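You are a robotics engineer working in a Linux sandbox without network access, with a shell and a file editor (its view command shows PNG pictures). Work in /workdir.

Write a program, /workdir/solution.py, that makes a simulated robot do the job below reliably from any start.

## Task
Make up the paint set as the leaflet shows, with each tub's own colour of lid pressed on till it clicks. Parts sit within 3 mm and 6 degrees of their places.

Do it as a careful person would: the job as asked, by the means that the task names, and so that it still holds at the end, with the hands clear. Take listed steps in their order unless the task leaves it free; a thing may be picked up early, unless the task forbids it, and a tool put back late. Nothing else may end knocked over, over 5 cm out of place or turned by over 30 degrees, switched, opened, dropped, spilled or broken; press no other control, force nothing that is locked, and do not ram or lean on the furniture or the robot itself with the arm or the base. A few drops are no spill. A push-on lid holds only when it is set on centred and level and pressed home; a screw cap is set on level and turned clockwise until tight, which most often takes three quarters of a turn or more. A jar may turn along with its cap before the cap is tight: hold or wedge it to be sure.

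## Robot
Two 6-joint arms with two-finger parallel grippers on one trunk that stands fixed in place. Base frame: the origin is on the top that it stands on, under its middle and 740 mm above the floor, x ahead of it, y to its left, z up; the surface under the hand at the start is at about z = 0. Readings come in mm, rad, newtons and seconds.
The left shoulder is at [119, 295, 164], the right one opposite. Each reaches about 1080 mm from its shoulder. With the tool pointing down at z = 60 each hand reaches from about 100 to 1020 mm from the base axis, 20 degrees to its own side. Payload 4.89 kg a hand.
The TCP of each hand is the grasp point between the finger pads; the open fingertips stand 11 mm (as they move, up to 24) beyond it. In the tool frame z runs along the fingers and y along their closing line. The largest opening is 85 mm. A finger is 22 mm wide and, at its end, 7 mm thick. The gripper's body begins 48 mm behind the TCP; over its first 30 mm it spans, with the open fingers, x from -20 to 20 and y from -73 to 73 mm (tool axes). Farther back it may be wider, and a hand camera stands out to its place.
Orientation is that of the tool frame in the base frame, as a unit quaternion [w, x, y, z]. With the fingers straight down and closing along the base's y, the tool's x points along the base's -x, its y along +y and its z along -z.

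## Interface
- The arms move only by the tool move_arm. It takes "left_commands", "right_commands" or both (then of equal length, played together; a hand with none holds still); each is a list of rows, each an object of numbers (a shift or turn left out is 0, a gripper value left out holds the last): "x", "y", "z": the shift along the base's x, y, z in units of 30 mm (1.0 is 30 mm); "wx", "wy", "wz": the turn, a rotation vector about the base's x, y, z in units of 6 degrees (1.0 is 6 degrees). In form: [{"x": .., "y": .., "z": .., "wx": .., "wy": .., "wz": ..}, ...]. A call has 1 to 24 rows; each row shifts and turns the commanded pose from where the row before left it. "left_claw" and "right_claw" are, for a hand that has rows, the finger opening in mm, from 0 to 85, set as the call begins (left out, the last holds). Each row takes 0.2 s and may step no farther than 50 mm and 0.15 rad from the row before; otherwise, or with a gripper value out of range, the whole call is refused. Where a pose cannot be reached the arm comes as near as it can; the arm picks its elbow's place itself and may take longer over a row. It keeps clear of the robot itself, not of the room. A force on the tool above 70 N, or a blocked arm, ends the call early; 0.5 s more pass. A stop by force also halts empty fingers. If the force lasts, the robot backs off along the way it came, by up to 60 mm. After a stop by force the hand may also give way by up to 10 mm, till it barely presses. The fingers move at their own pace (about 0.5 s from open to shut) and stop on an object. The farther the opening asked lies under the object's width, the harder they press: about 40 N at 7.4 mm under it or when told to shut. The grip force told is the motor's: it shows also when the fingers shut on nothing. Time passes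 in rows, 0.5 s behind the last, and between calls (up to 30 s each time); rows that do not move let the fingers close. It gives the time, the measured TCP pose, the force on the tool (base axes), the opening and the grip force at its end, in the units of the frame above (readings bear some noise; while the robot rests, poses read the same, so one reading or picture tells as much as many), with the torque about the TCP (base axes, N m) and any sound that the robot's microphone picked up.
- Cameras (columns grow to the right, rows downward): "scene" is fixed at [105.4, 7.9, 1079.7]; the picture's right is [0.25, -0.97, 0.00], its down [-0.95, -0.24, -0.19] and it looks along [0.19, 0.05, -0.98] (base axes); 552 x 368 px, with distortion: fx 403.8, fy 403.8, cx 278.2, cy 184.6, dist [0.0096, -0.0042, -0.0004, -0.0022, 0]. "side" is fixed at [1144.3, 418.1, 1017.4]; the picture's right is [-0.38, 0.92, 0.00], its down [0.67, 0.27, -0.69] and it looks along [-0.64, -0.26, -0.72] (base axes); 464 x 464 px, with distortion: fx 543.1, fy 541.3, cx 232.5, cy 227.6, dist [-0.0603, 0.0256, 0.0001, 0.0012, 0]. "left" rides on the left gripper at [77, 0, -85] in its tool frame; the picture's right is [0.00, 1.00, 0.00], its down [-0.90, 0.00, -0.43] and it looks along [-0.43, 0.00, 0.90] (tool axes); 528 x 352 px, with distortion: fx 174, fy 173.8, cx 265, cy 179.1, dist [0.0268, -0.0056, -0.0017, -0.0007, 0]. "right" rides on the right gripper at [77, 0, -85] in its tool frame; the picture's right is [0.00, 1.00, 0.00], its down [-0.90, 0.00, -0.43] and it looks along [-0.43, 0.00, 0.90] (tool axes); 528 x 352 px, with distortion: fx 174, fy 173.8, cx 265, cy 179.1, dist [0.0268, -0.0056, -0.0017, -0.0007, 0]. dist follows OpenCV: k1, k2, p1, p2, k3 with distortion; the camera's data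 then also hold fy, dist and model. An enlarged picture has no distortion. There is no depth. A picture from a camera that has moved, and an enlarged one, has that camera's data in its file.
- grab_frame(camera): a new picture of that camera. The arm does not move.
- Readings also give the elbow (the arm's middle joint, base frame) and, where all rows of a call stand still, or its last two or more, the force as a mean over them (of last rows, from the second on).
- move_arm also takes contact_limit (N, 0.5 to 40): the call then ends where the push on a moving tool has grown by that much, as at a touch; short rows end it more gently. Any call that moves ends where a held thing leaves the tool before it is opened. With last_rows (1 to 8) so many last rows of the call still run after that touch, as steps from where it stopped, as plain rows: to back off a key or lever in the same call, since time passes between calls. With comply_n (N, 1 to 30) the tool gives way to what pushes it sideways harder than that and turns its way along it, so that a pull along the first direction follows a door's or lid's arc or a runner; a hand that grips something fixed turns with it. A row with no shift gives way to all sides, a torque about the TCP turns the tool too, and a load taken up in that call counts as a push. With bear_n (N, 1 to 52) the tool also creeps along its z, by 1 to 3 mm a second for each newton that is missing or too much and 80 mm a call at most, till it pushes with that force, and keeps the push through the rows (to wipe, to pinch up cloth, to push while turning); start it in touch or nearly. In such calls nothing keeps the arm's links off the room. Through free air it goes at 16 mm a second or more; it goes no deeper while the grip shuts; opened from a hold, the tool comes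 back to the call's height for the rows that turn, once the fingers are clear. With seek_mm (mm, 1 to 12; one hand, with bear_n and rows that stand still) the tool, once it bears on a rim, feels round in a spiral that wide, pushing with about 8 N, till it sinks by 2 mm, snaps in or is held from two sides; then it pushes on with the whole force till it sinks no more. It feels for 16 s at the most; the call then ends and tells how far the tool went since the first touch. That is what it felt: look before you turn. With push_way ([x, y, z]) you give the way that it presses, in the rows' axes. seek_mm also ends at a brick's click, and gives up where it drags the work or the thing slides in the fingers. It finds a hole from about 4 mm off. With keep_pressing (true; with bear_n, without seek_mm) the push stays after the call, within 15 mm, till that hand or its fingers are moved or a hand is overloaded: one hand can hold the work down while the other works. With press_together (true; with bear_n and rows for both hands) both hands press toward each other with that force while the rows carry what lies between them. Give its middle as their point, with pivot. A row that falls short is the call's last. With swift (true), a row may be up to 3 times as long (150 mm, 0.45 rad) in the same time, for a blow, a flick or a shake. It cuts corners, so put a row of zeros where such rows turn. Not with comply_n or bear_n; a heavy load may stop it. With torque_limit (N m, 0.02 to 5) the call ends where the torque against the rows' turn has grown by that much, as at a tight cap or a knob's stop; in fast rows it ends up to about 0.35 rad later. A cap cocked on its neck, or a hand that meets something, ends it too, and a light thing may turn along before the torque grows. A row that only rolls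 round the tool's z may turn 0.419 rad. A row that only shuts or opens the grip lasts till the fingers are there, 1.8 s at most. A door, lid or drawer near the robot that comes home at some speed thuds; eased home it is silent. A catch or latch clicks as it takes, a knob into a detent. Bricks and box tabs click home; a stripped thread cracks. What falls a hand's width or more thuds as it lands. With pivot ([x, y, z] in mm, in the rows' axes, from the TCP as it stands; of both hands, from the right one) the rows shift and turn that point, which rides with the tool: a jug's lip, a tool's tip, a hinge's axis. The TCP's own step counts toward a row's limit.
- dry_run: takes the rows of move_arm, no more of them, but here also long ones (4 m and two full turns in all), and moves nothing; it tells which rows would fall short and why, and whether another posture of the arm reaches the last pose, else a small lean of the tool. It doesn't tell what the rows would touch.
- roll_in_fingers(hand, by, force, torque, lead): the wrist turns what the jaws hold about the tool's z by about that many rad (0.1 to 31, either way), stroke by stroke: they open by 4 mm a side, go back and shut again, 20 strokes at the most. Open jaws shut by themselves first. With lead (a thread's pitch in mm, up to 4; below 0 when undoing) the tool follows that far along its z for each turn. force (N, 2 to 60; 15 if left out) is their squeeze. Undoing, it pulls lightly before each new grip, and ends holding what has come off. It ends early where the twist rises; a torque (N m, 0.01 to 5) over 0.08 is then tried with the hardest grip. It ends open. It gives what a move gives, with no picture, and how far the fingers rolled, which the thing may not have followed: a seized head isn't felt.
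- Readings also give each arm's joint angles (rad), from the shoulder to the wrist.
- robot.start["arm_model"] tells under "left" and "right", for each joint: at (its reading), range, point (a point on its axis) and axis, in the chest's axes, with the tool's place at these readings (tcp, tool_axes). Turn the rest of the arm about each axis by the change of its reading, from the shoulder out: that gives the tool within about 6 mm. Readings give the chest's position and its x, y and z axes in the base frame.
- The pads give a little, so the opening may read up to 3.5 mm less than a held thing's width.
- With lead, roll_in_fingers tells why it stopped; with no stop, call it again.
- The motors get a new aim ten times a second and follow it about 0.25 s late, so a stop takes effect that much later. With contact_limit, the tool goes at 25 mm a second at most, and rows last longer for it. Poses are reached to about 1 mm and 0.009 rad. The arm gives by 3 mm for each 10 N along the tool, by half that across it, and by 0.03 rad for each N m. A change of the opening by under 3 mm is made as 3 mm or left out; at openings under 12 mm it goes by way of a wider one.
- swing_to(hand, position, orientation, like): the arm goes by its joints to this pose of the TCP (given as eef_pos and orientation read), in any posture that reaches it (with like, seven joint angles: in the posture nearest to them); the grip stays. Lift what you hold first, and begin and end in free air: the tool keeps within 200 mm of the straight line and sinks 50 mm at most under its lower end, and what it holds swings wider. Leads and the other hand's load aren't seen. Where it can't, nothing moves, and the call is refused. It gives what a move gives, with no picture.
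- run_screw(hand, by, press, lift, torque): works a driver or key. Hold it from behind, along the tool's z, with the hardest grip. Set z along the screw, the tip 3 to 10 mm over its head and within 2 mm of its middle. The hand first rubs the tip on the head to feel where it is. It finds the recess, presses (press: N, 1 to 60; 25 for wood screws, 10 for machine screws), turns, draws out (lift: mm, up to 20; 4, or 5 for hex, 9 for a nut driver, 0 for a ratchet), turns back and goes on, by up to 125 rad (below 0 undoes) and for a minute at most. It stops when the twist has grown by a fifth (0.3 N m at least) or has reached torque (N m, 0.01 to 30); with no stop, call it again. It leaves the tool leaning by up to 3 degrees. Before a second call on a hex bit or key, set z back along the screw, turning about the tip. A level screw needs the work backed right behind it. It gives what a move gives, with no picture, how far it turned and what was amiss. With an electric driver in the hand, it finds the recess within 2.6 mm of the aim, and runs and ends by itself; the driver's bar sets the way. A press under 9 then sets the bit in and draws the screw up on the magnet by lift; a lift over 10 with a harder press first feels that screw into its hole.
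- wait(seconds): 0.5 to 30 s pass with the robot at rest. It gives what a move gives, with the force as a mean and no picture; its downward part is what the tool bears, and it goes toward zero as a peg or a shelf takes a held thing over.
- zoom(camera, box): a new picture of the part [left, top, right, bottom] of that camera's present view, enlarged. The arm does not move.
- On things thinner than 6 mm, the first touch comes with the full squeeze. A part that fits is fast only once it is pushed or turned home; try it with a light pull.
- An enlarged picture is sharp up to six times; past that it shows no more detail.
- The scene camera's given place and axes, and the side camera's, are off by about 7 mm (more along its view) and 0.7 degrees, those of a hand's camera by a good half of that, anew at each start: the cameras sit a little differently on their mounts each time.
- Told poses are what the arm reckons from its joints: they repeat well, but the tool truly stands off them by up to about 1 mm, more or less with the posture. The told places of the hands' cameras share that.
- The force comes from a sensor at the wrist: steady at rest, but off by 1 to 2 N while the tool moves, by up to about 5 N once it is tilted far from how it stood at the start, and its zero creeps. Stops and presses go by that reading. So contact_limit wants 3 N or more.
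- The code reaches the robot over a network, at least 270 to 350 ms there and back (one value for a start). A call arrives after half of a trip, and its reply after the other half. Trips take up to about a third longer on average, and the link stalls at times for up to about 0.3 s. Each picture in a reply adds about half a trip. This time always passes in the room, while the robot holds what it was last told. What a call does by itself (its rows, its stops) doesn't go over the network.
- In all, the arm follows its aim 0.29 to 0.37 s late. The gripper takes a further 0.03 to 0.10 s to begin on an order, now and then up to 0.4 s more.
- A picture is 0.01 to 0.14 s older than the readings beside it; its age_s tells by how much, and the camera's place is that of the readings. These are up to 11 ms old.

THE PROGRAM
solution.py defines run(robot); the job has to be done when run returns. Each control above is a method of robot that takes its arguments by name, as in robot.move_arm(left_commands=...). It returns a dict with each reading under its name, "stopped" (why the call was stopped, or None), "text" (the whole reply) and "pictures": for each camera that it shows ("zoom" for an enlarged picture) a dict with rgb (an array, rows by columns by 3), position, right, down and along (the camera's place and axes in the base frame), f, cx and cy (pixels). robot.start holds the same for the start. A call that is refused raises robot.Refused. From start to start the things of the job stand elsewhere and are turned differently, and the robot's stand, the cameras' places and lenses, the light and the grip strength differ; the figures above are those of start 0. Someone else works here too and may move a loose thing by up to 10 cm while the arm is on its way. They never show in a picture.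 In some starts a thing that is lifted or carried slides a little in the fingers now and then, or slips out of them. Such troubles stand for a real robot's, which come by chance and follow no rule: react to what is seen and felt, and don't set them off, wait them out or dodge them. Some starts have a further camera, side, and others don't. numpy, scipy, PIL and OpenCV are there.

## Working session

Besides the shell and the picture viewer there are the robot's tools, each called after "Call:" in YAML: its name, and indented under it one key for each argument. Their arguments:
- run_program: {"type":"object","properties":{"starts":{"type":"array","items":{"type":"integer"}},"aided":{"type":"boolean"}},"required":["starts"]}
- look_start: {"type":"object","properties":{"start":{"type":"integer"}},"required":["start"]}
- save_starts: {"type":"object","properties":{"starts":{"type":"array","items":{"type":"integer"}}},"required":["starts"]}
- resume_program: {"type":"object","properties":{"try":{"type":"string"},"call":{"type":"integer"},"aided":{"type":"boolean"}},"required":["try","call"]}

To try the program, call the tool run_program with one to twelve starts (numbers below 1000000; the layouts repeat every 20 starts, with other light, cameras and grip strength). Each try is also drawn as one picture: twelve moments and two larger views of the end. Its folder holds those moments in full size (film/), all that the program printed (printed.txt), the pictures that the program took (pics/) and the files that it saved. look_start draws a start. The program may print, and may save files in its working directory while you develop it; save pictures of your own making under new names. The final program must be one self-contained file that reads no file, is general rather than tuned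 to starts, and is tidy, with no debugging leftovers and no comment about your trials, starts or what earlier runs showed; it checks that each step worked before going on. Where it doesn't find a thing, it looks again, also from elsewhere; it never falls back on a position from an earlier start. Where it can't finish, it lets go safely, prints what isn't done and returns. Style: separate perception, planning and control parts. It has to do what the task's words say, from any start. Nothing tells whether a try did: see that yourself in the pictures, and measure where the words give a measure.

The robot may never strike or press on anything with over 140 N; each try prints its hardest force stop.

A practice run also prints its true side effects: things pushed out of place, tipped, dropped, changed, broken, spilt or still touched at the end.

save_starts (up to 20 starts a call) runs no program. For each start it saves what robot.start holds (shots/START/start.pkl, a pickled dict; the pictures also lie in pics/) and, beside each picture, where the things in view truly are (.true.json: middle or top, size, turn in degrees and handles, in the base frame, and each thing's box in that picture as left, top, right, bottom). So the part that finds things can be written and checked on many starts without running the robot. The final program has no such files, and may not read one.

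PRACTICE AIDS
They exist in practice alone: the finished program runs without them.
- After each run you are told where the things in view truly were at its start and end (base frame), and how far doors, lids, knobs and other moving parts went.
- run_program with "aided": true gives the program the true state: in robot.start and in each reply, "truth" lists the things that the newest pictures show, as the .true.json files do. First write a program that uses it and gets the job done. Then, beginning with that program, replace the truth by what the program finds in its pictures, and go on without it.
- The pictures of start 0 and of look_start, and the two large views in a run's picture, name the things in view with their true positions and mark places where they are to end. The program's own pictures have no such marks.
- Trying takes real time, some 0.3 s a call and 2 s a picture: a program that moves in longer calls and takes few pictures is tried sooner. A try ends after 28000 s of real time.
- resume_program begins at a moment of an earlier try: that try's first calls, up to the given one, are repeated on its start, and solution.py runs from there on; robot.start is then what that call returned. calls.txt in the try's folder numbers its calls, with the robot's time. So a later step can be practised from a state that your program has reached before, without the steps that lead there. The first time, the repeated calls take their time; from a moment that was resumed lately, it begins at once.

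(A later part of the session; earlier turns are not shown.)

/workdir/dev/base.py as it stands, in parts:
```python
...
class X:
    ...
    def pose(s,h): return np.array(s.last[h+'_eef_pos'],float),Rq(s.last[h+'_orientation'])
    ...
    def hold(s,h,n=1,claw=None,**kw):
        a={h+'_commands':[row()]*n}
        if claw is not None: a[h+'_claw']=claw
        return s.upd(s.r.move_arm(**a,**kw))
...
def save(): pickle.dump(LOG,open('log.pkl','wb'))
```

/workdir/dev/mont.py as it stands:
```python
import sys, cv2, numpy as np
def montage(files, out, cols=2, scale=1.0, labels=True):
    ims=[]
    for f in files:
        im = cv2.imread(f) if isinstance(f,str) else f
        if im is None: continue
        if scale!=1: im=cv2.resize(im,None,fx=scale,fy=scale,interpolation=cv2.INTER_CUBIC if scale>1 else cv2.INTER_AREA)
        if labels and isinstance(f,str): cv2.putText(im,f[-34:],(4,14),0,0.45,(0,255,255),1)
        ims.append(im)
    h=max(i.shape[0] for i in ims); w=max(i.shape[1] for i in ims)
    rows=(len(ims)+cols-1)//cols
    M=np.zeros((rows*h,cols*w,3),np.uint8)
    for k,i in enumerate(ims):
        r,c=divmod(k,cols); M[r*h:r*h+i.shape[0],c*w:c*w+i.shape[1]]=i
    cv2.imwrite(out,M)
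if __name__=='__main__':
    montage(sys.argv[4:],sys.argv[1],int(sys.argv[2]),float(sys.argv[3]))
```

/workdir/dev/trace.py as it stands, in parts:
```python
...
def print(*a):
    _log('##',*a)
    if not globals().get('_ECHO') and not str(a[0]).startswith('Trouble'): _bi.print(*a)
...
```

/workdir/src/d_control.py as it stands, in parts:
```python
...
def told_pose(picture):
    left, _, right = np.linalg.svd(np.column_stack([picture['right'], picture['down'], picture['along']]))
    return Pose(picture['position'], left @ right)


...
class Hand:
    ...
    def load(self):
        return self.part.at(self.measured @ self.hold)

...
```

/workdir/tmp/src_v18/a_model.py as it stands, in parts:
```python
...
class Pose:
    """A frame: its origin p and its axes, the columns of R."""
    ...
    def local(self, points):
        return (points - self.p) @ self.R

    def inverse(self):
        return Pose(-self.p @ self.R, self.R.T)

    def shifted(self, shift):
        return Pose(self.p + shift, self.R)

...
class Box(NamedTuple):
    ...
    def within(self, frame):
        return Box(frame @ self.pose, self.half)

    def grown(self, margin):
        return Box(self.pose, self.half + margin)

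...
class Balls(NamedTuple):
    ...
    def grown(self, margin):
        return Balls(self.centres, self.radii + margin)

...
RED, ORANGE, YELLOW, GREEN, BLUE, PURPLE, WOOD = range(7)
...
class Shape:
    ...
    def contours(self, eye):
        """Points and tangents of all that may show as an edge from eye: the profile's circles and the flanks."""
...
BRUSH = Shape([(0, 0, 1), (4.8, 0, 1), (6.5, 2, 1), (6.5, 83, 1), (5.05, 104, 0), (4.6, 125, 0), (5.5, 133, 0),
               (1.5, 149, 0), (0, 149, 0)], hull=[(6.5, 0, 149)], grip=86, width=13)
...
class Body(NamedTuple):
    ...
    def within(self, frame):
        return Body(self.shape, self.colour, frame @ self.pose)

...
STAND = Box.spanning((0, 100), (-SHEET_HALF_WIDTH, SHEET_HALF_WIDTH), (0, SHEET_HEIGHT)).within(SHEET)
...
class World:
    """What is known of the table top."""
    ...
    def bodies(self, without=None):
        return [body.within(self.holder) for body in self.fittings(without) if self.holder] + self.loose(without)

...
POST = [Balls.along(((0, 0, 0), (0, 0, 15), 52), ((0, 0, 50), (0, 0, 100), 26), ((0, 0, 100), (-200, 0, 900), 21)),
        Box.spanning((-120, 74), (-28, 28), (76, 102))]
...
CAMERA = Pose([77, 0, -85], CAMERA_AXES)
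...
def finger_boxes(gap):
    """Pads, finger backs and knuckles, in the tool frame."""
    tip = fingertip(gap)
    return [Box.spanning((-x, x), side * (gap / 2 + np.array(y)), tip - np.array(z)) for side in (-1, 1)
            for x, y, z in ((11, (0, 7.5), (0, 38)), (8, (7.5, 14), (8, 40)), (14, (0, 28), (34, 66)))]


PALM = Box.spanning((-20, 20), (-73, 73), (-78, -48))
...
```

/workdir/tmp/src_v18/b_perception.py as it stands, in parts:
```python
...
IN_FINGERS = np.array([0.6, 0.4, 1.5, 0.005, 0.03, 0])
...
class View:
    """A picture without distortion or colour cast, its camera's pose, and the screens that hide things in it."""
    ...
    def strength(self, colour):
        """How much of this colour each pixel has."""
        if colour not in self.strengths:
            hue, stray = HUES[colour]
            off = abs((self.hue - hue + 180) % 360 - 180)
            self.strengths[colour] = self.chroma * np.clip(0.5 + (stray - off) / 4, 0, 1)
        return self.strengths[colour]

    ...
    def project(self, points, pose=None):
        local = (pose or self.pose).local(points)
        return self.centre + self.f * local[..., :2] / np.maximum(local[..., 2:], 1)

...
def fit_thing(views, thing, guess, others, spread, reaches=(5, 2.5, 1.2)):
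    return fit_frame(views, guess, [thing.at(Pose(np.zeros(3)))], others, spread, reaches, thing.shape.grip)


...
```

```bash
cd /workdir && grep -n -A8 "take: brush" runs/028_start62/trace.txt | cut -c1-200 | tail -34; grep -h "take: brush.*pitch -\?5[0-9]" -A2 runs/*/trace.txt | grep -v "^--" | cut -c1-150 | sed 's/TRUE.*//' | head -90; python3 - <<'E'
import pickle
for d,N in (('runs/028_start41',1164),('runs/028_start62',806)):
    rec=pickle.load(open(d+'/rec.pkl','rb'))
    k=0
    for i,(n,kw,c) in enumerate(rec):
        if i and c['pictures']: 
            k+=1
            if abs(i-N)<4: print(d,i,n,k,list(c['pictures']))
E
ls runs/028_start41/pics | sort -n | sed -n 1,12p
```

```text
178:  [741] t1471.4 take: brush right seat open29 hold [-1.00e-01  0.00e+00  1.07e+02] pitch 0.0 gap 12.8
179-   DROP brush over holder -7
180-## Trouble: the brush slipped out of the fingers.
181-  [759] t1498.3 examine: brush hint [321.  -3.  16.] -> [271.6, 0.9, 15.8] lean90 yaw133 TRUE [347.0, -4.0, 14.0] tilt90 z[6.0, 23.0]
182-  [765] t1531.3 measure: brush [272.9, 0.7, 15.8] lean90 yaw133 sup0.84/148 TRUE [347.0, -4.0, 14.0] tilt90 z[6.0, 23.0]
183-  [769] t1542.4 measure: brush [272.1, 1.0, 15.8] lean90 yaw133 sup0.84/119 TRUE [347.0, -4.0, 14.0] tilt90 z[6.0, 23.0]
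184-    [772] t1557.3 lim 5 [358.5, -4.9, 35.2] F [-0.1, -0.1, 0.4] gap 15.7 
185:  [774] t1561.2 take: brush right TURN open16 hold [86.6 -0.  19.5] pitch -90.4 gap 12.8
186-  [775] t1561.2 measure_hold: [87.5 -0.8 19.5] pitch -90.5 sup1.00/61 TRUE [347.0, -4.0, 62.0] tilt90 z[53.0, 71.0]
187-    [778] t1569.5 lim 4 [191.7, 6.6, 27.6] F [-0.5, 0.2, 1.3] gap 12.8 touch
188-  [780] t1573.4 set_down: done
189-  [792] t1589.1 examine: brush hint [155. -14.  16.] -> [116.6, -37.2, 7.6] lean90 yaw-139 TRUE [181.0, 1.0, 6.0] tilt90 z[-2.0, 15.0]
190-  [796] t1609.9 measure: brush [117.4, -36.7, 7.6] lean90 yaw-139 sup1.00/158 TRUE [181.0, 1.0, 6.0] tilt90 z[-2.0, 15.0]
191-    [799] t1616.6 lim 5 [197.0, 12.0, 28.2] F [-0.2, 0.8, -0.4] gap 29.1 
192:  [801] t1620.7 take: brush right seat open29 hold [64.5 -0.  70.6] pitch -55.2 gap 12.8
193-## Trouble: the brush does not show as expected in the fingers.
194-    [807] t1637.7 lim 4 [377.3, -244.9, 27.8] F [0.1, 0.6, 1.4] gap 12.8 touch
195-  [809] t1641.5 set_down: done
196-  [822] t1660.0 examine: brush hint [ 329. -236.   16.] -> [285.0, -224.7, 7.7] lean90 yaw-115 TRUE [358.0, -242.0, 7.0] tilt90 z[-2.0, 16.0]
197-  [825] t1675.2 measure: brush [285.0, -224.7, 7.7] lean90 yaw-115 sup0.14/177 TRUE [358.0, -242.0, 7.0] tilt90 z[-2.0, 16.0]
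198-    [828] t1681.6 lim 5 [375.5, -246.4, 28.3] F [0.1, 0.6, -0.3] gap 29.1 
199:  [830] t1685.6 take: brush right seat open29 hold [-64.5  -0.   70.3] pitch 55.2 gap 12.5
200-  [833] t1690.4 measure_hold: [-61.8   1.3  69. ] pitch 55.8 sup1.00/58 TRUE [390.0, -91.0, 130.0] tilt1 z[56.0, 205.0]
201-  [840] t1702.0 measure_hold: [-61.6   1.7  68.7] pitch 56.0 sup1.00/34 TRUE [391.0, -90.0, 127.0] tilt1 z[53.0, 202.0]
202-  [841] t1704.2 hover: goal [370.2 -78.2  97.5] holder [359.2  23.2] -90.2 sup0.00/0
203-    [842] t1708.0 lim 4 [370.5, -78.6, 100.7] F [-1.6, 1.4, 1.5] gap 12.5 touch
204-  [845] t1711.7 is_seated: brush True off [0.5 0.3 0.9] lean 0.2 sup0.96/100 TRUE [390.0, -91.0, 83.0] tilt0 z[8.0, 157.0]
205-  [852] t1726.2 is_seated: yellow tub True off [ 0.3 -0.  -0.5] lean 0.0 sup0.88/190 TRUE [390.0, -35.0, 23.0] tilt0 z[8.0, 38.0]
206-  [852] t1726.2 is_seated: orange lid True off [-0.6  0.4  0.4] lean 0.0 sup1.00/58 TRUE [391.0, 24.0, 37.0] tilt0 z[31.0, 43.0]
207-  [852] t1726.2 is_seated: red lid True off [ 0.1 -0.7  1.1] lean 0.0 sup1.00/71 TRUE [390.0, 81.0, 37.0] tilt0 z[31.0, 43.0]
  [1037] t2149.0 take: brush right seat open29 hold [-63.8  -0.   72.5] pitch 55.4 gap 12.5
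  [1040] t2154.1 measure_hold: [-63.8  -0.3  71.9] pitch 55.9 sup0.97/39 
  [1047] t2164.0 measure_hold: [-63.8  -0.2  72.1] pitch 55.8 sup0.97/39 
  [72] t1862.5 take: brush left seat open29 hold [-63.9  -0.   69.8] pitch 55.0 gap 12.7
  [75] t1868.0 measure_hold: [-64.4   0.5  68.9] pitch 55.7 sup0.82/33 
  [82] t1876.7 measure_hold: [-64.1   0.1  69.3] pitch 55.4 sup0.85/33 
  [577] t1160.7 take: brush right seat open16 hold [64.4 -0.  73.5] pitch -55.5 gap 11.2
  [580] t1167.1 measure_hold: [64.   0.8 73.5] pitch -55.3 sup1.00/96 
  [584] t1170.7 measure_hold: [64.1  0.8 73.2] pitch -55.5 sup1.00/96 
  [611] t1230.0 take: brush right seat open29 hold [65.5 -0.  76.1] pitch -50.2 gap 12.8
## Trouble: the brush does not show as expected in the fingers.
    [617] t1248.2 lim 4 [373.5, -261.1, 24.5] F [0.0, 0.9, 0.5] gap 12.8 touch
  [675] t1359.6 take: brush right seat open29 hold [-70.7  -0.   69.7] pitch 55.6 gap 12.8
  [678] t1365.4 measure_hold: [-66.4  -0.4  69.7] pitch 55.2 sup0.95/60 
  [685] t1376.7 measure_hold: [-66.6  -0.4  69. ] pitch 55.8 sup1.00/38 
  [860] t1705.5 take: brush left seat open29 hold [70.1 -0.  69.6] pitch -54.5 gap 12.8
  [863] t1710.4 measure_hold: [70.7 -1.3 68.9] pitch -55.1 sup0.94/99 
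  [864] t1712.4 hover: goal [ 184.5 -125.4  105.4] holder [ 299.9 -106.2] -177.4 sup0.72/96
  [454] t806.7 take: brush left seat open29 hold [65.6  0.  69.6] pitch -55.2 gap 12.9
  [457] t812.1 measure_hold: [66.4  0.3 68.7] pitch -56.0 sup1.00/85 
  [474] t839.4 measure_hold: [66.1  0.3 68.7] pitch -55.9 sup1.00/48 
  [479] t914.5 take: brush right seat open29 hold [-65.   -0.   68.7] pitch 55.6 gap 12.9
  [482] t920.9 measure_hold: [-64.4  -0.5  68.9] pitch 55.5 sup1.00/32 
  [483] t923.0 hover: goal [104.  186.7 100.1] holder [208.4 139.1] 150.6 sup0.69/67
  [452] t814.4 take: brush left seat open29 hold [71.3  0.  69.7] pitch -55.0 gap 12.7
  [455] t820.2 measure_hold: [72.7  1.6 68.4] pitch -56.3 sup1.00/101 
  [469] t843.7 measure_hold: [72.7  1.5 68.2] pitch -56.4 sup1.00/52 
  [622] t1216.5 take: brush right seat open29 hold [33.2  0.  52.4] pitch -51.9 gap 12.8
## Trouble: the brush does not show as expected in the fingers.
    [628] t1233.2 lim 4 [345.3, -235.5, 28.2] F [-0.2, 0.7, 0.9] gap 12.8 touch
  [651] t1279.9 take: brush right seat open29 hold [-64.    0.   69.9] pitch 55.1 gap 12.8
  [654] t1284.7 measure_hold: [-61.6  -0.9  70.1] pitch 54.9 sup1.00/62 
  [661] t1295.8 measure_hold: [-61.5  -1.1  69.7] pitch 55.2 sup1.00/37 
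  [600] t1155.1 take: brush left seat open29 hold [65.2 -0.  69.6] pitch -54.9 gap 12.8
  [603] t1160.2 measure_hold: [65.6 -0.5 68.8] pitch -55.6 sup1.00/95 
  [620] t1188.5 measure_hold: [64.  -0.2 69.2] pitch -54.8 sup1.00/44 
  [689] t1344.0 take: brush right seat open29 hold [-64.9   0.   68.3] pitch 55.6 gap 12.8
  [692] t1349.2 measure_hold: [-63.9   0.3  68.4] pitch 55.4 sup0.87/38 
  [699] t1359.4 measure_hold: [-63.8   0.2  68.4] pitch 55.5 sup0.57/21 
  [769] t1508.5 take: brush left seat open29 hold [-64.1  -0.   70.1] pitch 55.1 gap 12.8
  [772] t1514.7 measure_hold: [-62.6   0.   69.9] pitch 55.1 sup1.00/38 
  [773] t1516.7 hover: goal [ 199.7 -160.1   99.3] holder [ 301.5 -106.6] -177.5 sup0.88/80
  [474] t882.8 take: brush right seat open29 hold [-61.8  -0.   72.6] pitch 52.1 gap 12.9
  [477] t888.6 measure_hold: [-61.4  -0.5  72.6] pitch 52.1 sup0.84/32 
  [481] MOVED brush block [399.   5.   0.] -> [351. 147.   0.]
  [920] t1868.6 take: brush right seat open29 hold [-50.2  -0.   59.7] pitch 55.5 gap 12.9
  [923] t1872.4 measure_hold: [-50.2   0.3  59.6] pitch 55.6 sup0.84/37 
  [937] t1895.5 measure_hold: [-48.2   0.1  60.5] pitch 54.6 sup0.35/54 
  [1067] t2052.5 take: brush right seat open29 hold [-70.5  -0.   69.2] pitch 55.5 gap 13.0
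## Trouble: the brush does not show as expected in the fingers.
    [1073] t2068.9 lim 4 [343.1, -222.4, 31.7] F [-2.5, -0.3, 4.0] gap 13.0 touch
  [1100] t2122.5 take: brush right seat open29 hold [-64.7  -0.   69.6] pitch 55.4 gap 13.0
  [1104] t2129.9 measure_hold: [-62.3  -0.   69.6] pitch 55.2 sup0.90/31 
## Trouble: the holder was not found.
  [1160] t2243.2 take: brush right seat open29 hold [65.   0.  70.1] pitch -55.2 gap 13.0
  [1164] t2251.8 measure_hold: [76.9 -1.1 38.7] pitch -79.6 sup0.54/69 
## Trouble: the brush cannot be seated as it is held.
  [1211] t2349.4 take: brush right seat open29 hold [-65.1  -0.   71.6] pitch 55.3 gap 12.2
  [1214] t2354.0 measure_hold: [-63.2  -0.2  70.9] pitch 55.7 sup1.00/30 
  [1221] t2363.0 measure_hold: [-63.   -0.2  70.8] pitch 55.7 sup1.00/30 
  [801] t1620.7 take: brush right seat open29 hold [64.5 -0.  70.6] pitch -55.2 gap 12.8
## Trouble: the brush does not show as expected in the fingers.
    [807] t1637.7 lim 4 [377.3, -244.9, 27.8] F [0.1, 0.6, 1.4] gap 12.8 touch
  [830] t1685.6 take: brush right seat open29 hold [-64.5  -0.   70.3] pitch 55.2 gap 12.5
  [833] t1690.4 measure_hold: [-61.8   1.3  69. ] pitch 55.8 sup1.00/58 
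  [840] t1702.0 measure_hold: [-61.6   1.7  68.7] pitch 56.0 sup1.00/34 
runs/028_start41 1164 zoom 251 ['zoom']
runs/028_start41 1165 grab_frame 252 ['right']
runs/028_start62 804 zoom 186 ['zoom']
000_left.json
000_left.png
000_right.json
000_right.png
000_scene.json
000_scene.png
000_side.json
000_side.png
012_scene.json
012_scene.png
013_zoom.json
013_zoom.png
```

```bash
cd /workdir && python3 - <<'E'
import pickle,glob,json,numpy as np,os
out=[]
for d,N in (('runs/028_start41',1164),('runs/028_start62',804),('runs/028_start62',833)):
    rec=pickle.load(open(d+'/rec.pkl','rb'))
    p=rec[N][2]['pictures']['zoom']
    for f in glob.glob(d+'/pics/*zoom.json'):
        j=json.load(open(f))
        if np.allclose(j['position'],p['position'],atol=0.11): print(d,N,f); out.append(f[:-4]+'png')
os.system('python3 dev/mont.py tmp/m.png 2 1 '+' '.join(out[:4]))
E
grep -n "def fit_frame" -A62 src/b_perception.py; grep -n "IN_FINGERS" src/b_perception.py
```

```text
runs/028_start41 1164 runs/028_start41/pics/1233_zoom.json
runs/028_start62 804 runs/028_start62/pics/865_zoom.json
runs/028_start62 833 runs/028_start62/pics/895_zoom.json
177:def fit_frame(views, guess, members, others, spread, reaches=(5, 2.5, 1.2), pivot=np.zeros(3)):
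178-    """Move the frame of a rigid group of bodies until their edges lie on those in the pictures.
179-
180-    Blur makes a colour seem to swell or shrink by a fraction of a pixel; that is found along with the frame.
181-    """
182-    free = spread > 0
183-
184-    def frame(x):
185-        step = np.zeros(6)
186-        step[free] = x[1:] * spread[free]
187-        return guess.nudged(step, pivot)
188-
189-    def misfit(x, reach):
190-        misfits = np.concatenate([e.misfit(frame(x)) + BLEED * x[0] / e.scales for e in edges])
191-        return np.concatenate([softened(misfits, reach / 5), 0.4 * x])
192-
193-    x, edges = np.zeros(1 + free.sum()), []
194-    for reach in reaches:
195-        edges = [trace_edges(view, frame(x), members, others, reach) for view in views]
196-        x = least_squares(misfit, x, args=[reach], max_nfev=25).x
197-    edges = [e._replace(pixels=e.pixels - BLEED * x[0] * e.normals) for e in edges]
198-    expected = max(sum(e.expected for e in edges), 8 + 8 * len(members))
199-    return Fit(frame(x), sum(e.agreeing(frame(x)) for e in edges) / expected, edges)
200-
201-
202-def fit_thing(views, thing, guess, others, spread, reaches=(5, 2.5, 1.2)):
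203-    return fit_frame(views, guess, [thing.at(Pose(np.zeros(3)))], others, spread, reaches, thing.shape.grip)
204-
205-
206-def fit_level(views, thing, guess, others):
207-    """Fit a thing whose height and lean are known."""
208-    frame = Pose(guess(thing.shape.middle))
209-    spread = ON_TABLE + np.array([0, 0, 0, 0, 0, 0.1]) * thing.upset
210-    fit = fit_frame(views, frame, [thing.at(frame.inverse() @ guess)], others, spread, reaches=(3, 1.5, 1.2))
211-    return fit._replace(pose=fit.pose @ frame.inverse() @ guess)
212-
213-
214-# ---- Rough places, from the outlines of coloured patches -------------------------------------------------------------
215-
216-class Patch:
217-    """A square of a view round a point, sampled evenly: which samples have a colour, and which may be trusted."""
218-
219-    def __init__(self, view, point, colour, others, size, reach):
220-        self.view, self.colour, self.point = view, colour, point
221-        self.pitch = max(size / 24, 1.0)
222-        self.margin = int(reach / self.pitch) + 1
223-        count = int(1.25 * size / self.pitch) + 5 + self.margin
224-        line = np.arange(-count, count + 1) * self.pitch * view.scale(point)
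225-        self.pixels = view.project(point) + np.stack(np.meshgrid(line, line), axis=-1)
226-        depth, shown = view.render(self.pixels, others)
227-        alike = np.isin(shown, (colour, *LOOKALIKES.get(colour, ())))
228-        taken = cv2.dilate(alike.astype(np.uint8), np.ones((5, 5), np.uint8)) > 0
229-        self.open = ~(taken | (shown == HIDDEN) | (depth < norm(point - view.pose.p) - 5))
230-        self.coloured = (view.sample(view.mask(colour), self.pixels) > 0.5) & self.open
231-
232-    def match(self, body):
233-        """Slide the body's outline over the patch. Gives the overlap's worth and quality, and the body's pixel."""
234-        inner = self.pixels[self.margin:-self.margin, self.margin:-self.margin]
235-        outline = (self.view.render(inner, [body], screens=False)[1] == self.colour).astype(np.float32)
236-        wider = cv2.dilate(outline, np.ones((9, 9), np.uint8))
237-        both, visible, nearby = (cv2.matchTemplate(image.astype(np.float32), template, cv2.TM_CCORR) for
238-                                 image, template in ((self.coloured, outline), (self.open, outline),
239-                                                     (self.coloured, wider)))
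14:IN_FINGERS = np.array([0.6, 0.4, 1.5, 0.005, 0.03, 0])
```

View /workdir/tmp/m.png

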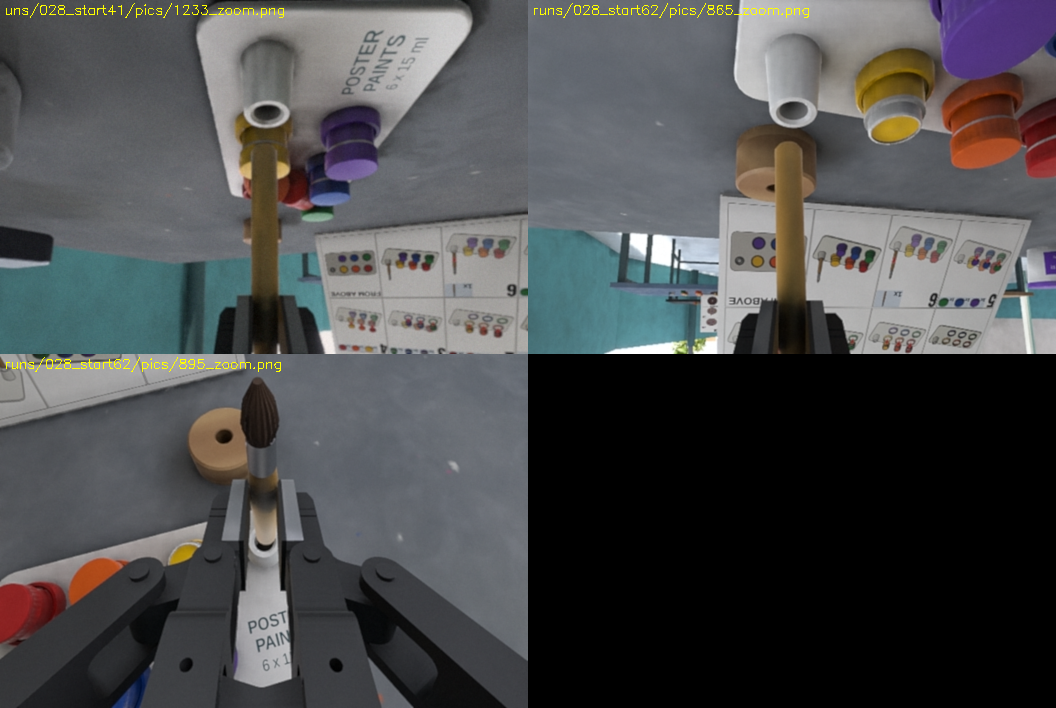

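```bash
cd /workdir && sed -n 1,176p src/b_perception.py; grep -n "^BRUSH" -A6 src/a_model.py; ls dev
```

```text
# ======================================================================================================================
# Perception
# ======================================================================================================================

# Each colour's hue and how far it may stray, in degrees.
HUES = {RED: (-2, 12), ORANGE: (19, 9), YELLOW: (49, 13), GREEN: (128, 38), BLUE: (-136, 18), PURPLE: (-93, 22),
        WOOD: (34, 15)}
LOOKALIKES = {WOOD: (ORANGE, YELLOW), ORANGE: (WOOD,), YELLOW: (WOOD,)}
WORK_ZONE = Box.spanning((-150, 760), (-620, 620), (-100, 200))

# How far a first guess may be off, along and about a thing's own axes.
ON_TABLE = np.array([10, 10, 0, 0, 0, 0])
HOLDER_ON_TABLE = np.array([10, 10, 0, 0, 0, 0.1])
IN_FINGERS = np.array([0.6, 0.4, 1.5, 0.005, 0.03, 0])
IN_SEAT = np.array([1, 1, 1.5, 0, 0, 0])
ANY_WAY = np.array([6, 6, 6, 0.3, 0.3, 0])
BLEED = 0.6             # pixels


class View:
    """A picture without distortion or colour cast, its camera's pose, and the screens that hide things in it."""

    def __init__(self, picture, pose, screens):
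        self.pose, self.screens, self.f = pose, screens, picture['f']
        self.centre = np.array([picture['cx'], picture['cy']])
        rgb = np.asarray(picture['rgb'], np.float32)
        if picture.get('dist') is not None:
            lens, ideal = (np.array([[self.f, 0, self.centre[0]], [0, fy, self.centre[1]], [0, 0, 1]])
                           for fy in (picture.get('fy', self.f), self.f))
            rgb = cv2.undistort(rgb, lens, np.asarray(picture['dist'], float), None, ideal)
        rgb = cv2.GaussianBlur(rgb, (0, 0), 0.7)
        sample = rgb[::4, ::4].reshape(-1, 3) + 1
        sample = sample[sample.max(1) > 0.6 * np.median(sample.max(1))]
        rgb = rgb / np.median(sample / sample.mean(1, keepdims=True), axis=0)
        warm, green = rgb[..., 0] - (rgb[..., 1] + rgb[..., 2]) / 2, 0.866 * (rgb[..., 1] - rgb[..., 2])
        self.grey, self.chroma, self.hue = rgb.mean(2), np.hypot(warm, green), np.degrees(np.arctan2(green, warm))
        self.saturation = self.chroma / (rgb.max(2) + 15)
        self.size = np.array(self.grey.shape[::-1])
        self.strengths = {}

    def strength(self, colour):
        """How much of this colour each pixel has."""
        if colour not in self.strengths:
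            hue, stray = HUES[colour]
            off = abs((self.hue - hue + 180) % 360 - 180)
            self.strengths[colour] = self.chroma * np.clip(0.5 + (stray - off) / 4, 0, 1)
        return self.strengths[colour]

    def mask(self, colour):
        return (self.strength(colour) > 0.5 * self.chroma) & (self.saturation > 0.21)

    def project(self, points, pose=None):
        local = (pose or self.pose).local(points)
        return self.centre + self.f * local[..., :2] / np.maximum(local[..., 2:], 1)

    def scale(self, points):
        """Pixels to the millimetre at these points."""
        return self.f / np.maximum(self.pose.local(points)[..., 2], 1)

    def rays(self, pixels):
        flat = (pixels - self.centre) / self.f
        return unit(np.concatenate([flat, np.ones_like(flat[..., :1])], axis=-1) @ self.pose.R.T)

    def at_height(self, pixel, height):
        ray = self.rays(pixel)
        return self.pose.p + ray * (height - self.pose.p[2]) / min(ray[2], -1e-3)

    def contains(self, pixels):
        return ((pixels > 2) & (pixels < self.size - 3)).all(-1)

    @staticmethod
    def sample(image, pixels):
        return cv2.remap(image.astype(np.float32), pixels.astype(np.float32), None, cv2.INTER_LINEAR)

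    def render(self, pixels, bodies, screens=True):
        """The distance and the colour that these pixels would show of the bodies."""
        rays = self.rays(pixels).reshape(-1, 3)
        depth, colours = np.full(len(rays), np.inf), np.full(len(rays), GREY)
        for body in bodies:
            to = body.middle - self.pose.p
            near = np.flatnonzero(to @ to - (rays @ to) ** 2 < body.shape.size ** 2)
            if len(near):
                run, coloured = body.shape.hit(body.pose.local(self.pose.p), rays[near] @ body.pose.R)
                first = run < depth[near]
                depth[near[first]], colours[near[first]] = run[first], np.where(coloured[first], body.colour, GREY)
        if screens:
            for screen in self.screens:
                colours[screen.hit(self.pose.p, rays) < depth] = HIDDEN
            colours[~self.contains(pixels).ravel()] = HIDDEN
        return depth.reshape(pixels.shape[:-1]), colours.reshape(pixels.shape[:-1])

    def blobs(self, colour):
        """The middles of the patches of this colour over the table, with their widths."""
        _, _, stats, _ = cv2.connectedComponentsWithStats(self.mask(colour).astype(np.uint8))
        found = []
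        for left, top, width, height, area in stats[1:][stats[1:, 4] >= 12]:
            pixel = np.array([left + (width - 1) / 2, top + (height - 1) / 2])
            point = self.at_height(pixel, 16)
            scale = self.scale(point)
            steep = self.rays(pixel)[2] < -0.5
            if steep and area > 50 * scale ** 2 and WORK_ZONE.distance(point) < 0:
                found.append((point, max(width, height) / scale))
        return found


# ---- Fine places, from the edges of coloured surfaces ----------------------------------------------------------------

class Edges(NamedTuple):
    """Points of a model, and the edges that a view shows for them."""
    view: View
    points: np.ndarray
    pixels: np.ndarray
    normals: np.ndarray
    scales: np.ndarray
    expected: int

    def misfit(self, frame, camera=None):
        return ((self.view.project(frame(self.points), camera) - self.pixels) * self.normals).sum(1) / self.scales

    def agreeing(self, frame, camera=None):
        return int((abs(self.misfit(frame, camera)) < 0.35 + 0.6 / self.scales).sum())


class Fit(NamedTuple):
    pose: Pose
    support: float      # the share of the expected edge points that the pictures bear out
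    edges: list


def trace_edges(view, frame, members, others, reach):
    """Look for the members' colour edges within reach of where they would show if their frame stood at frame."""
    bodies = [member.within(frame) for member in members]
    points, tangents, colours = [], [], []
    for body in bodies:
        local, along = body.shape.contours(body.pose.local(view.pose.p))
        points.append(body.pose(local))
        tangents.append(along @ body.pose.R.T)
        colours.append(np.full(len(local), body.colour))
    points, tangents, colours = map(np.concatenate, (points, tangents, colours))
    pixels, scales = view.project(points), view.scale(points)
    normals = unit(view.project(points + 0.1 * tangents) - pixels)[:, ::-1] * [1, -1]

    across = np.array([-0.8, -0.06, 0.06, 0.8])[:, None, None]
    depth, shown = view.render(pixels + across * scales[:, None] * normals, bodies + others)
    own = shown == colours
    clean = (own[0] == own[1]) & (own[1] != own[2]) & (own[2] == own[3]) & (shown != HIDDEN).all(0) & (colours >= 0)
    clean &= abs(depth[1:3].min(0) - norm(points - view.pose.p)) < 2.5
    normals = np.where(own[0][:, None], normals, -normals)
    points, pixels, normals, scales, colours = (a[clean] for a in (points, pixels, normals, scales, colours))
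    if not len(points):
        return Edges(view, points, pixels, normals, scales, 0)

    half = max(reach * np.median(scales), 1.5)
    step = max(0.5, half / 40)
    offsets = np.arange(-np.ceil(half / step) - 3, np.ceil(half / step) + 4) * step
    lines = pixels[:, None] + normals[:, None] * offsets[:, None]
    strength = np.zeros(lines.shape[:2])
    for colour in set(colours):
        strength[colours == colour] = view.sample(view.strength(colour), lines[colours == colour])
    # The compressed strength picks the border of the colour and not of its shading; the plain one then places it.
    compressed = strength / (strength + 30)
    fall = compressed[:, 1:-5] - compressed[:, 5:-1]
    chosen, rows = fall.argmax(1) + 3, np.arange(len(fall))
    slope = np.maximum(strength[:, :-1] - strength[:, 1:], 0) ** 2
    weights = slope * (abs(np.arange(slope.shape[1]) + 1 - chosen[:, None]) <= 4)
    offset = weights @ (offsets[:-1] + step / 2) / (weights.sum(1) + 1e-9)
    found = fall[rows, chosen - 3] > 0.09
    return Edges(view, frame.local(points[found]), (pixels + normals * offset[:, None])[found], normals[found],
                 scales[found], len(points))


def softened(misfit, scale):
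    """A misfit whose square grows only slowly beyond the scale."""
    return np.sign(misfit) * scale * np.sqrt(np.log1p((misfit / scale) ** 2))


239:BRUSH = Shape([(0, 0, 1), (4.8, 0, 1), (6.5, 2, 1), (6.5, 83, 1), (5.05, 104, 0), (4.6, 125, 0), (5.5, 133, 0),
240-               (1.5, 149, 0), (0, 149, 0)], hull=[(6.5, 0, 149)], grip=86, width=13)
241-BLOCK = Shape([(32, 0, 1), (32, 33.5, 1), (30.5, 35, 1), (8, 35, 1), (8, 8, 1), (0, 8, 0)], hull=[(32, 0, 35)])
242-RING = Shape([(20.35, 0, 1), (19.56, 9.9, 1), (17.3, 9.9, 1), (16.15, 9, 1), (16.15, 0, 0)], hull=[(20, 0, 10)])
243-SOCKET = Shape([(14.2, 0, 0), (11, 30, 0), (8.55, 30, 0), (7, 28.4, 0), (7, 0, 0)], hull=[(14, 0, 12), (13, 12, 30)])
244-
245-
--
272:BRUSH_SEAT = Pose([114, 30, 8])
273-CLOSED_LID = 23 * Z
274-BLOCK_HOLE = Pose(8 * Z)
275-
276-# The leaflet's stand, in its own frame: the origin is the middle of the sheet's lower edge, x points to its back.
277-SHEET = Pose([0, 0, 3], rotation(30 * DEG * Y))
278-SHEET_HALF_WIDTH, SHEET_HEIGHT = 210, 303
base.py
build.sh
col1.py
ed.py
geo1.py
geo2.py
geo3.py
geo4.py
lib.py
mont.py
ov1.py
replay.py
resume.py
room.py
settle.py
solves.py
st.py
stat.py
tr.sh
tr2.sh
trace.py
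util.py
```

```bash
cd /workdir && cat dev/replay.py | head -40; cat > tmp/h1.py <<'E'
import sys,pickle,glob,json,numpy as np,cv2
from PIL import Image
src=''.join(open(f).read() for f in sorted(glob.glob('/workdir/src/[a-e]_*.py')))
exec(src)
def up(p): return None if p is None else Pose(p[0],np.array(p[1]))
outs=[]
for d,N,png in (('runs/028_start41',1164,'1233'),('runs/028_start62',804,'865')):
    rec=pickle.load(open(d+'/rec.pkl','rb')); st=pickle.load(open(d+'/states.pkl','rb'))[N-1]
    pic=dict(rec[N][2]['pictures']['zoom']); pic['rgb']=np.array(Image.open(f'{d}/pics/{png}_zoom.png').convert('RGB'))
    r=rec[N-1][2]; aim,claw,cam,cal,pn,hold=st['hands']['right']
    w=World(); w.holder=up(st['holder']); w.stand=up(st['stand'])
    T={t.name:t for t in w.parts+[w.block]}
    for n,(p,h,pl,u) in st['things'].items(): T[n].pose,T[n].placed,T[n].upset=up(p),pl,u
    tool=Pose(r['right_eef_pos'],told_pose(pic).R@CAMERA.R.T); hold=up(hold)
    scr=[b.grown(1.5).within(tool) for b in finger_boxes(r['right_finger_gap'])+[PALM]]+[STAND.within(w.stand).grown(4)]+POST
    v=View(pic,tool@up(cam),scr); part=T['brush']
    for slide,pitch in ((0,0),(7,0),(-7,0)):
        guess=tool@hold.shifted(slide*Z)
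        fit=fit_thing([v],part,guess,w.bodies(),IN_FINGERS,(6,3,1.5,1.2)); print(d,slide,fit.support,fit.edges[0].expected,len(fit.edges[0].pixels),(tool.inverse()@fit.pose).p.round(1))
        if slide==0:
            im=cv2.resize(pic['rgb'],None,fx=2,fy=2); e=fit.edges[0]
            for q in e.pixels: cv2.circle(im,tuple(int(2*x+.5) for x in q),1,(255,0,0),-1)
            loc,_=BRUSH.contours(fit.pose.local(v.pose.p))
            for q in v.project(fit.pose(loc)): cv2.circle(im,tuple(int(2*x+.5) for x in q),1,(0,255,0),-1)
            s=cv2.resize(np.clip(v.strength(WOOD)*3,0,255).astype(np.uint8),None,fx=2,fy=2)
            outs.append(np.hstack([im[:,300:750],np.dstack([s]*3)[:,300:750]]))
            print('hue',v.hue[230,250:280].round())
Image.fromarray(np.hstack(outs)).save('tmp/m.png')
E
python3 tmp/h1.py
```

```text
"""from replay import *; G=replay('runs/008_start0',upto=N) -> namespace with _fits,_job"""
import sys,pickle,glob,cv2,numpy as np
sys.path.insert(0,'/workdir/dev')
import lib
from mont import montage
class Stop(Exception): pass
class Fake:
    class Refused(Exception): pass
    def __init__(s,d,upto):
        s.d=d; s.rec=pickle.load(open(d+'/rec.pkl','rb')); s.i=0; s.upto=upto
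        s.files=sorted((f for f in glob.glob(d+'/pics/*.png') if not f.split('/')[-1].startswith('000')),key=lambda f:int(f.split('/')[-1].split('_')[0]))
        s.index={}; it=iter(s.files)
        for i,r in enumerate(s.rec):
            for k in r[2]['pictures']: s.index[i,k]=next(it,None) if i else f'{d}/pics/000_{k}.png'
        s.start=s.load(0)
    def load(s,i):
        r=dict(s.rec[i][2]); r['pictures']={k:dict(v,rgb=cv2.imread(s.index[i,k])[:,:,::-1].copy()) for k,v in r['pictures'].items()}
        return r
    def __getattr__(s,name):
        def f(**kw):
            s.i+=1
            if s.i>min(s.upto,len(s.rec)-1): raise Stop()
            if s.rec[s.i][0]!=name: print('DIVERGED at',s.i,name,'recorded',s.rec[s.i][0]); raise Stop()
            return s.load(s.i)
        return f
def replay(d,upto=10**6,old=False,echo=False,hook=None):
    src=open(d+'/solution.py').read() if old else ''.join(open(f).read() for f in sorted(glob.glob('/workdir/src/[a-e]_*.py')))+open('/workdir/dev/trace.py').read()
    import types; m=types.ModuleType('sol'); sys.modules['sol']=m; G=m.__dict__
    exec(compile(src,'sol.py','exec'),G); G['_ECHO']=True
    if not echo: G['_log']=lambda *a:G['_out'].append(' '.join(map(str,a)))
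    init=G['View'].__init__
    def vi(self,p,*a): init(self,p,*a); self.rgb=p['rgb']; G['_views'].append((G['_R'].n if '_R' in G else 0,self))
    G['_views']=[]; G['View'].__init__=vi
    if hook: hook(G)
    try: G['run'](Fake(d,upto))
    except Stop: pass
    return G
def show_fits(G,ns,out='/workdir/tmp/m1.png',cols=3,scale=1,last=None):
    ims=[]
    for n in ns:
runs/028_start41 0 0.5238095238095238 84 50 [65.9  0.  69.3]
hue [32. 34. 36. 37. 38. 38. 38. 38. 37. 39. 39. 39. 39. 40. 41. 41. 40. 40.
 40. 40. 40. 40. 40. 39. 39. 38. 37. 36. 35. 33.]
runs/028_start41 7 0.5568181818181818 88 54 [64.9  0.3 76.1]
runs/028_start41 -7 0.4819277108433735 83 51 [66.8 -0.2 62.6]
runs/028_start62 0 0.0 0 0 [64.5  0.  70.6]
hue [36. 36. 36. 36. 36. 36. 36. 36. 36. 36. 36. 37. 38. 38. 37. 37. 37. 37.
 36. 36. 36. 35. 34. 34. 33. 30. 29. 29. 30. 33.]
runs/028_start62 7 0.0 0 0 [64.5  0.  77.6]
runs/028_start62 -7 0.0 0 0 [64.5  0.  63.6]
```

View /workdir/tmp/m.png

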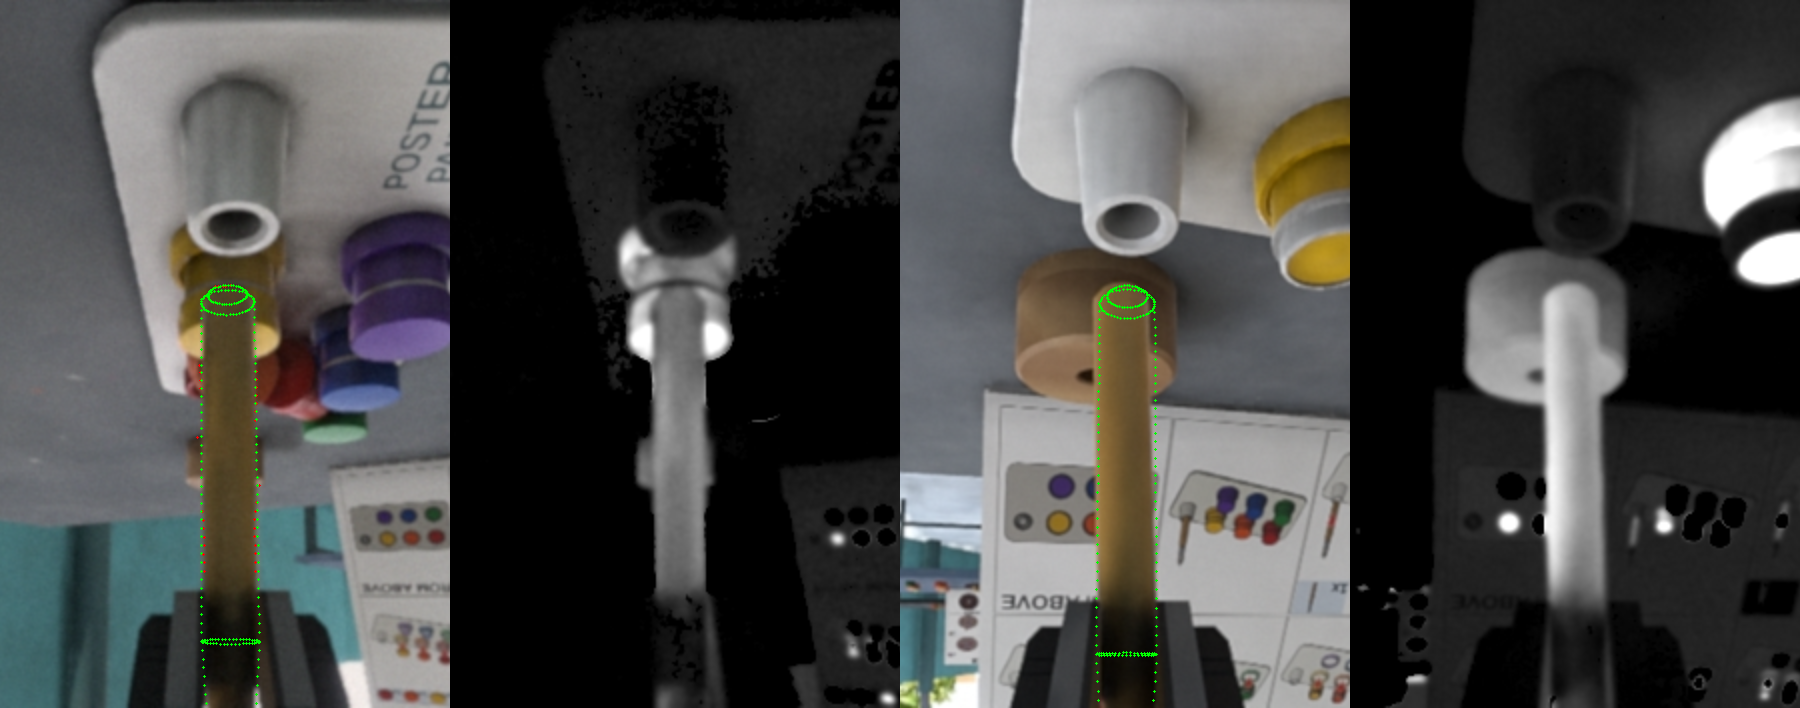

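```bash
cd /workdir && grep -n "def lose" -A10 src/a_model.py; grep -n "upset" src/*.py | cut -c1-170; cat dev/ed.py
```

```text
344:    def lose(self, thing, hint):
345-        """Note that the thing is somewhere near the hint, no one knows how."""
346-        thing.pose, thing.hint, thing.upset, thing.placed = None, hint, True, False
347-        if thing is self.brush:
348-            self.brush_in_block = None
349-
350-    def move(self, thing, pose):
351-        thing.pose, thing.hint = pose, None
352-        if thing is self.block and self.brush_in_block:
353-            self.brush.pose = pose @ self.brush_in_block
354-        elif thing is self.brush and self.block.pose and norm(pose.p - self.block.pose(BLOCK_HOLE.p)) < 8:
src/a_model.py:292:    upset: bool = False         # it may lie any way, and on anything
src/a_model.py:342:                if not (thing.pose or thing.placed or thing.upset or thing is self.brush)]
src/a_model.py:346:        thing.pose, thing.hint, thing.upset, thing.placed = None, hint, True, False
src/b_perception.py:209:    spread = ON_TABLE + np.array([0, 0, 0, 0, 0, 0.1]) * thing.upset
src/b_perception.py:297:        if thing.pose and not thing.upset and thing is not world.brush:
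src/b_perception.py:423:def locate_upset(views, world, part, hint):
src/e_job.py:186:        pose = views and locate_upset(views, self.world, part, hint)
src/e_job.py:189:            part.upset = pose.lean > 10 * DEG or pose.p[2] > 4
src/e_job.py:190:            self.world.move(part, pose if part.upset else Pose(pose(part.shape.middle) * [1, 1, 0]))
src/e_job.py:210:            part.pose, part.hint, part.upset, thing.pose = None, was.p, thing is part, None
def sub(f,a,b,n=1):
    import glob
    f=glob.glob(f'/workdir/src/{f}_*.py')[0]; s=open(f).read()
    assert s.count(a)>=1 and (n==0 or s.count(a)==n),(s.count(a),a[:80])
    open(f,'w').write(s.replace(a,b))
def cut(f,a,b,new):
    import glob
    f=glob.glob(f'/workdir/src/{f}_*.py')[0]; s=open(f).read()
    assert s.count(a)==1,(s.count(a),a); i=s.index(a); j=s.index(b,i+1) if b else len(s)
    open(f,'w').write(s[:i]+new+s[j:])
```

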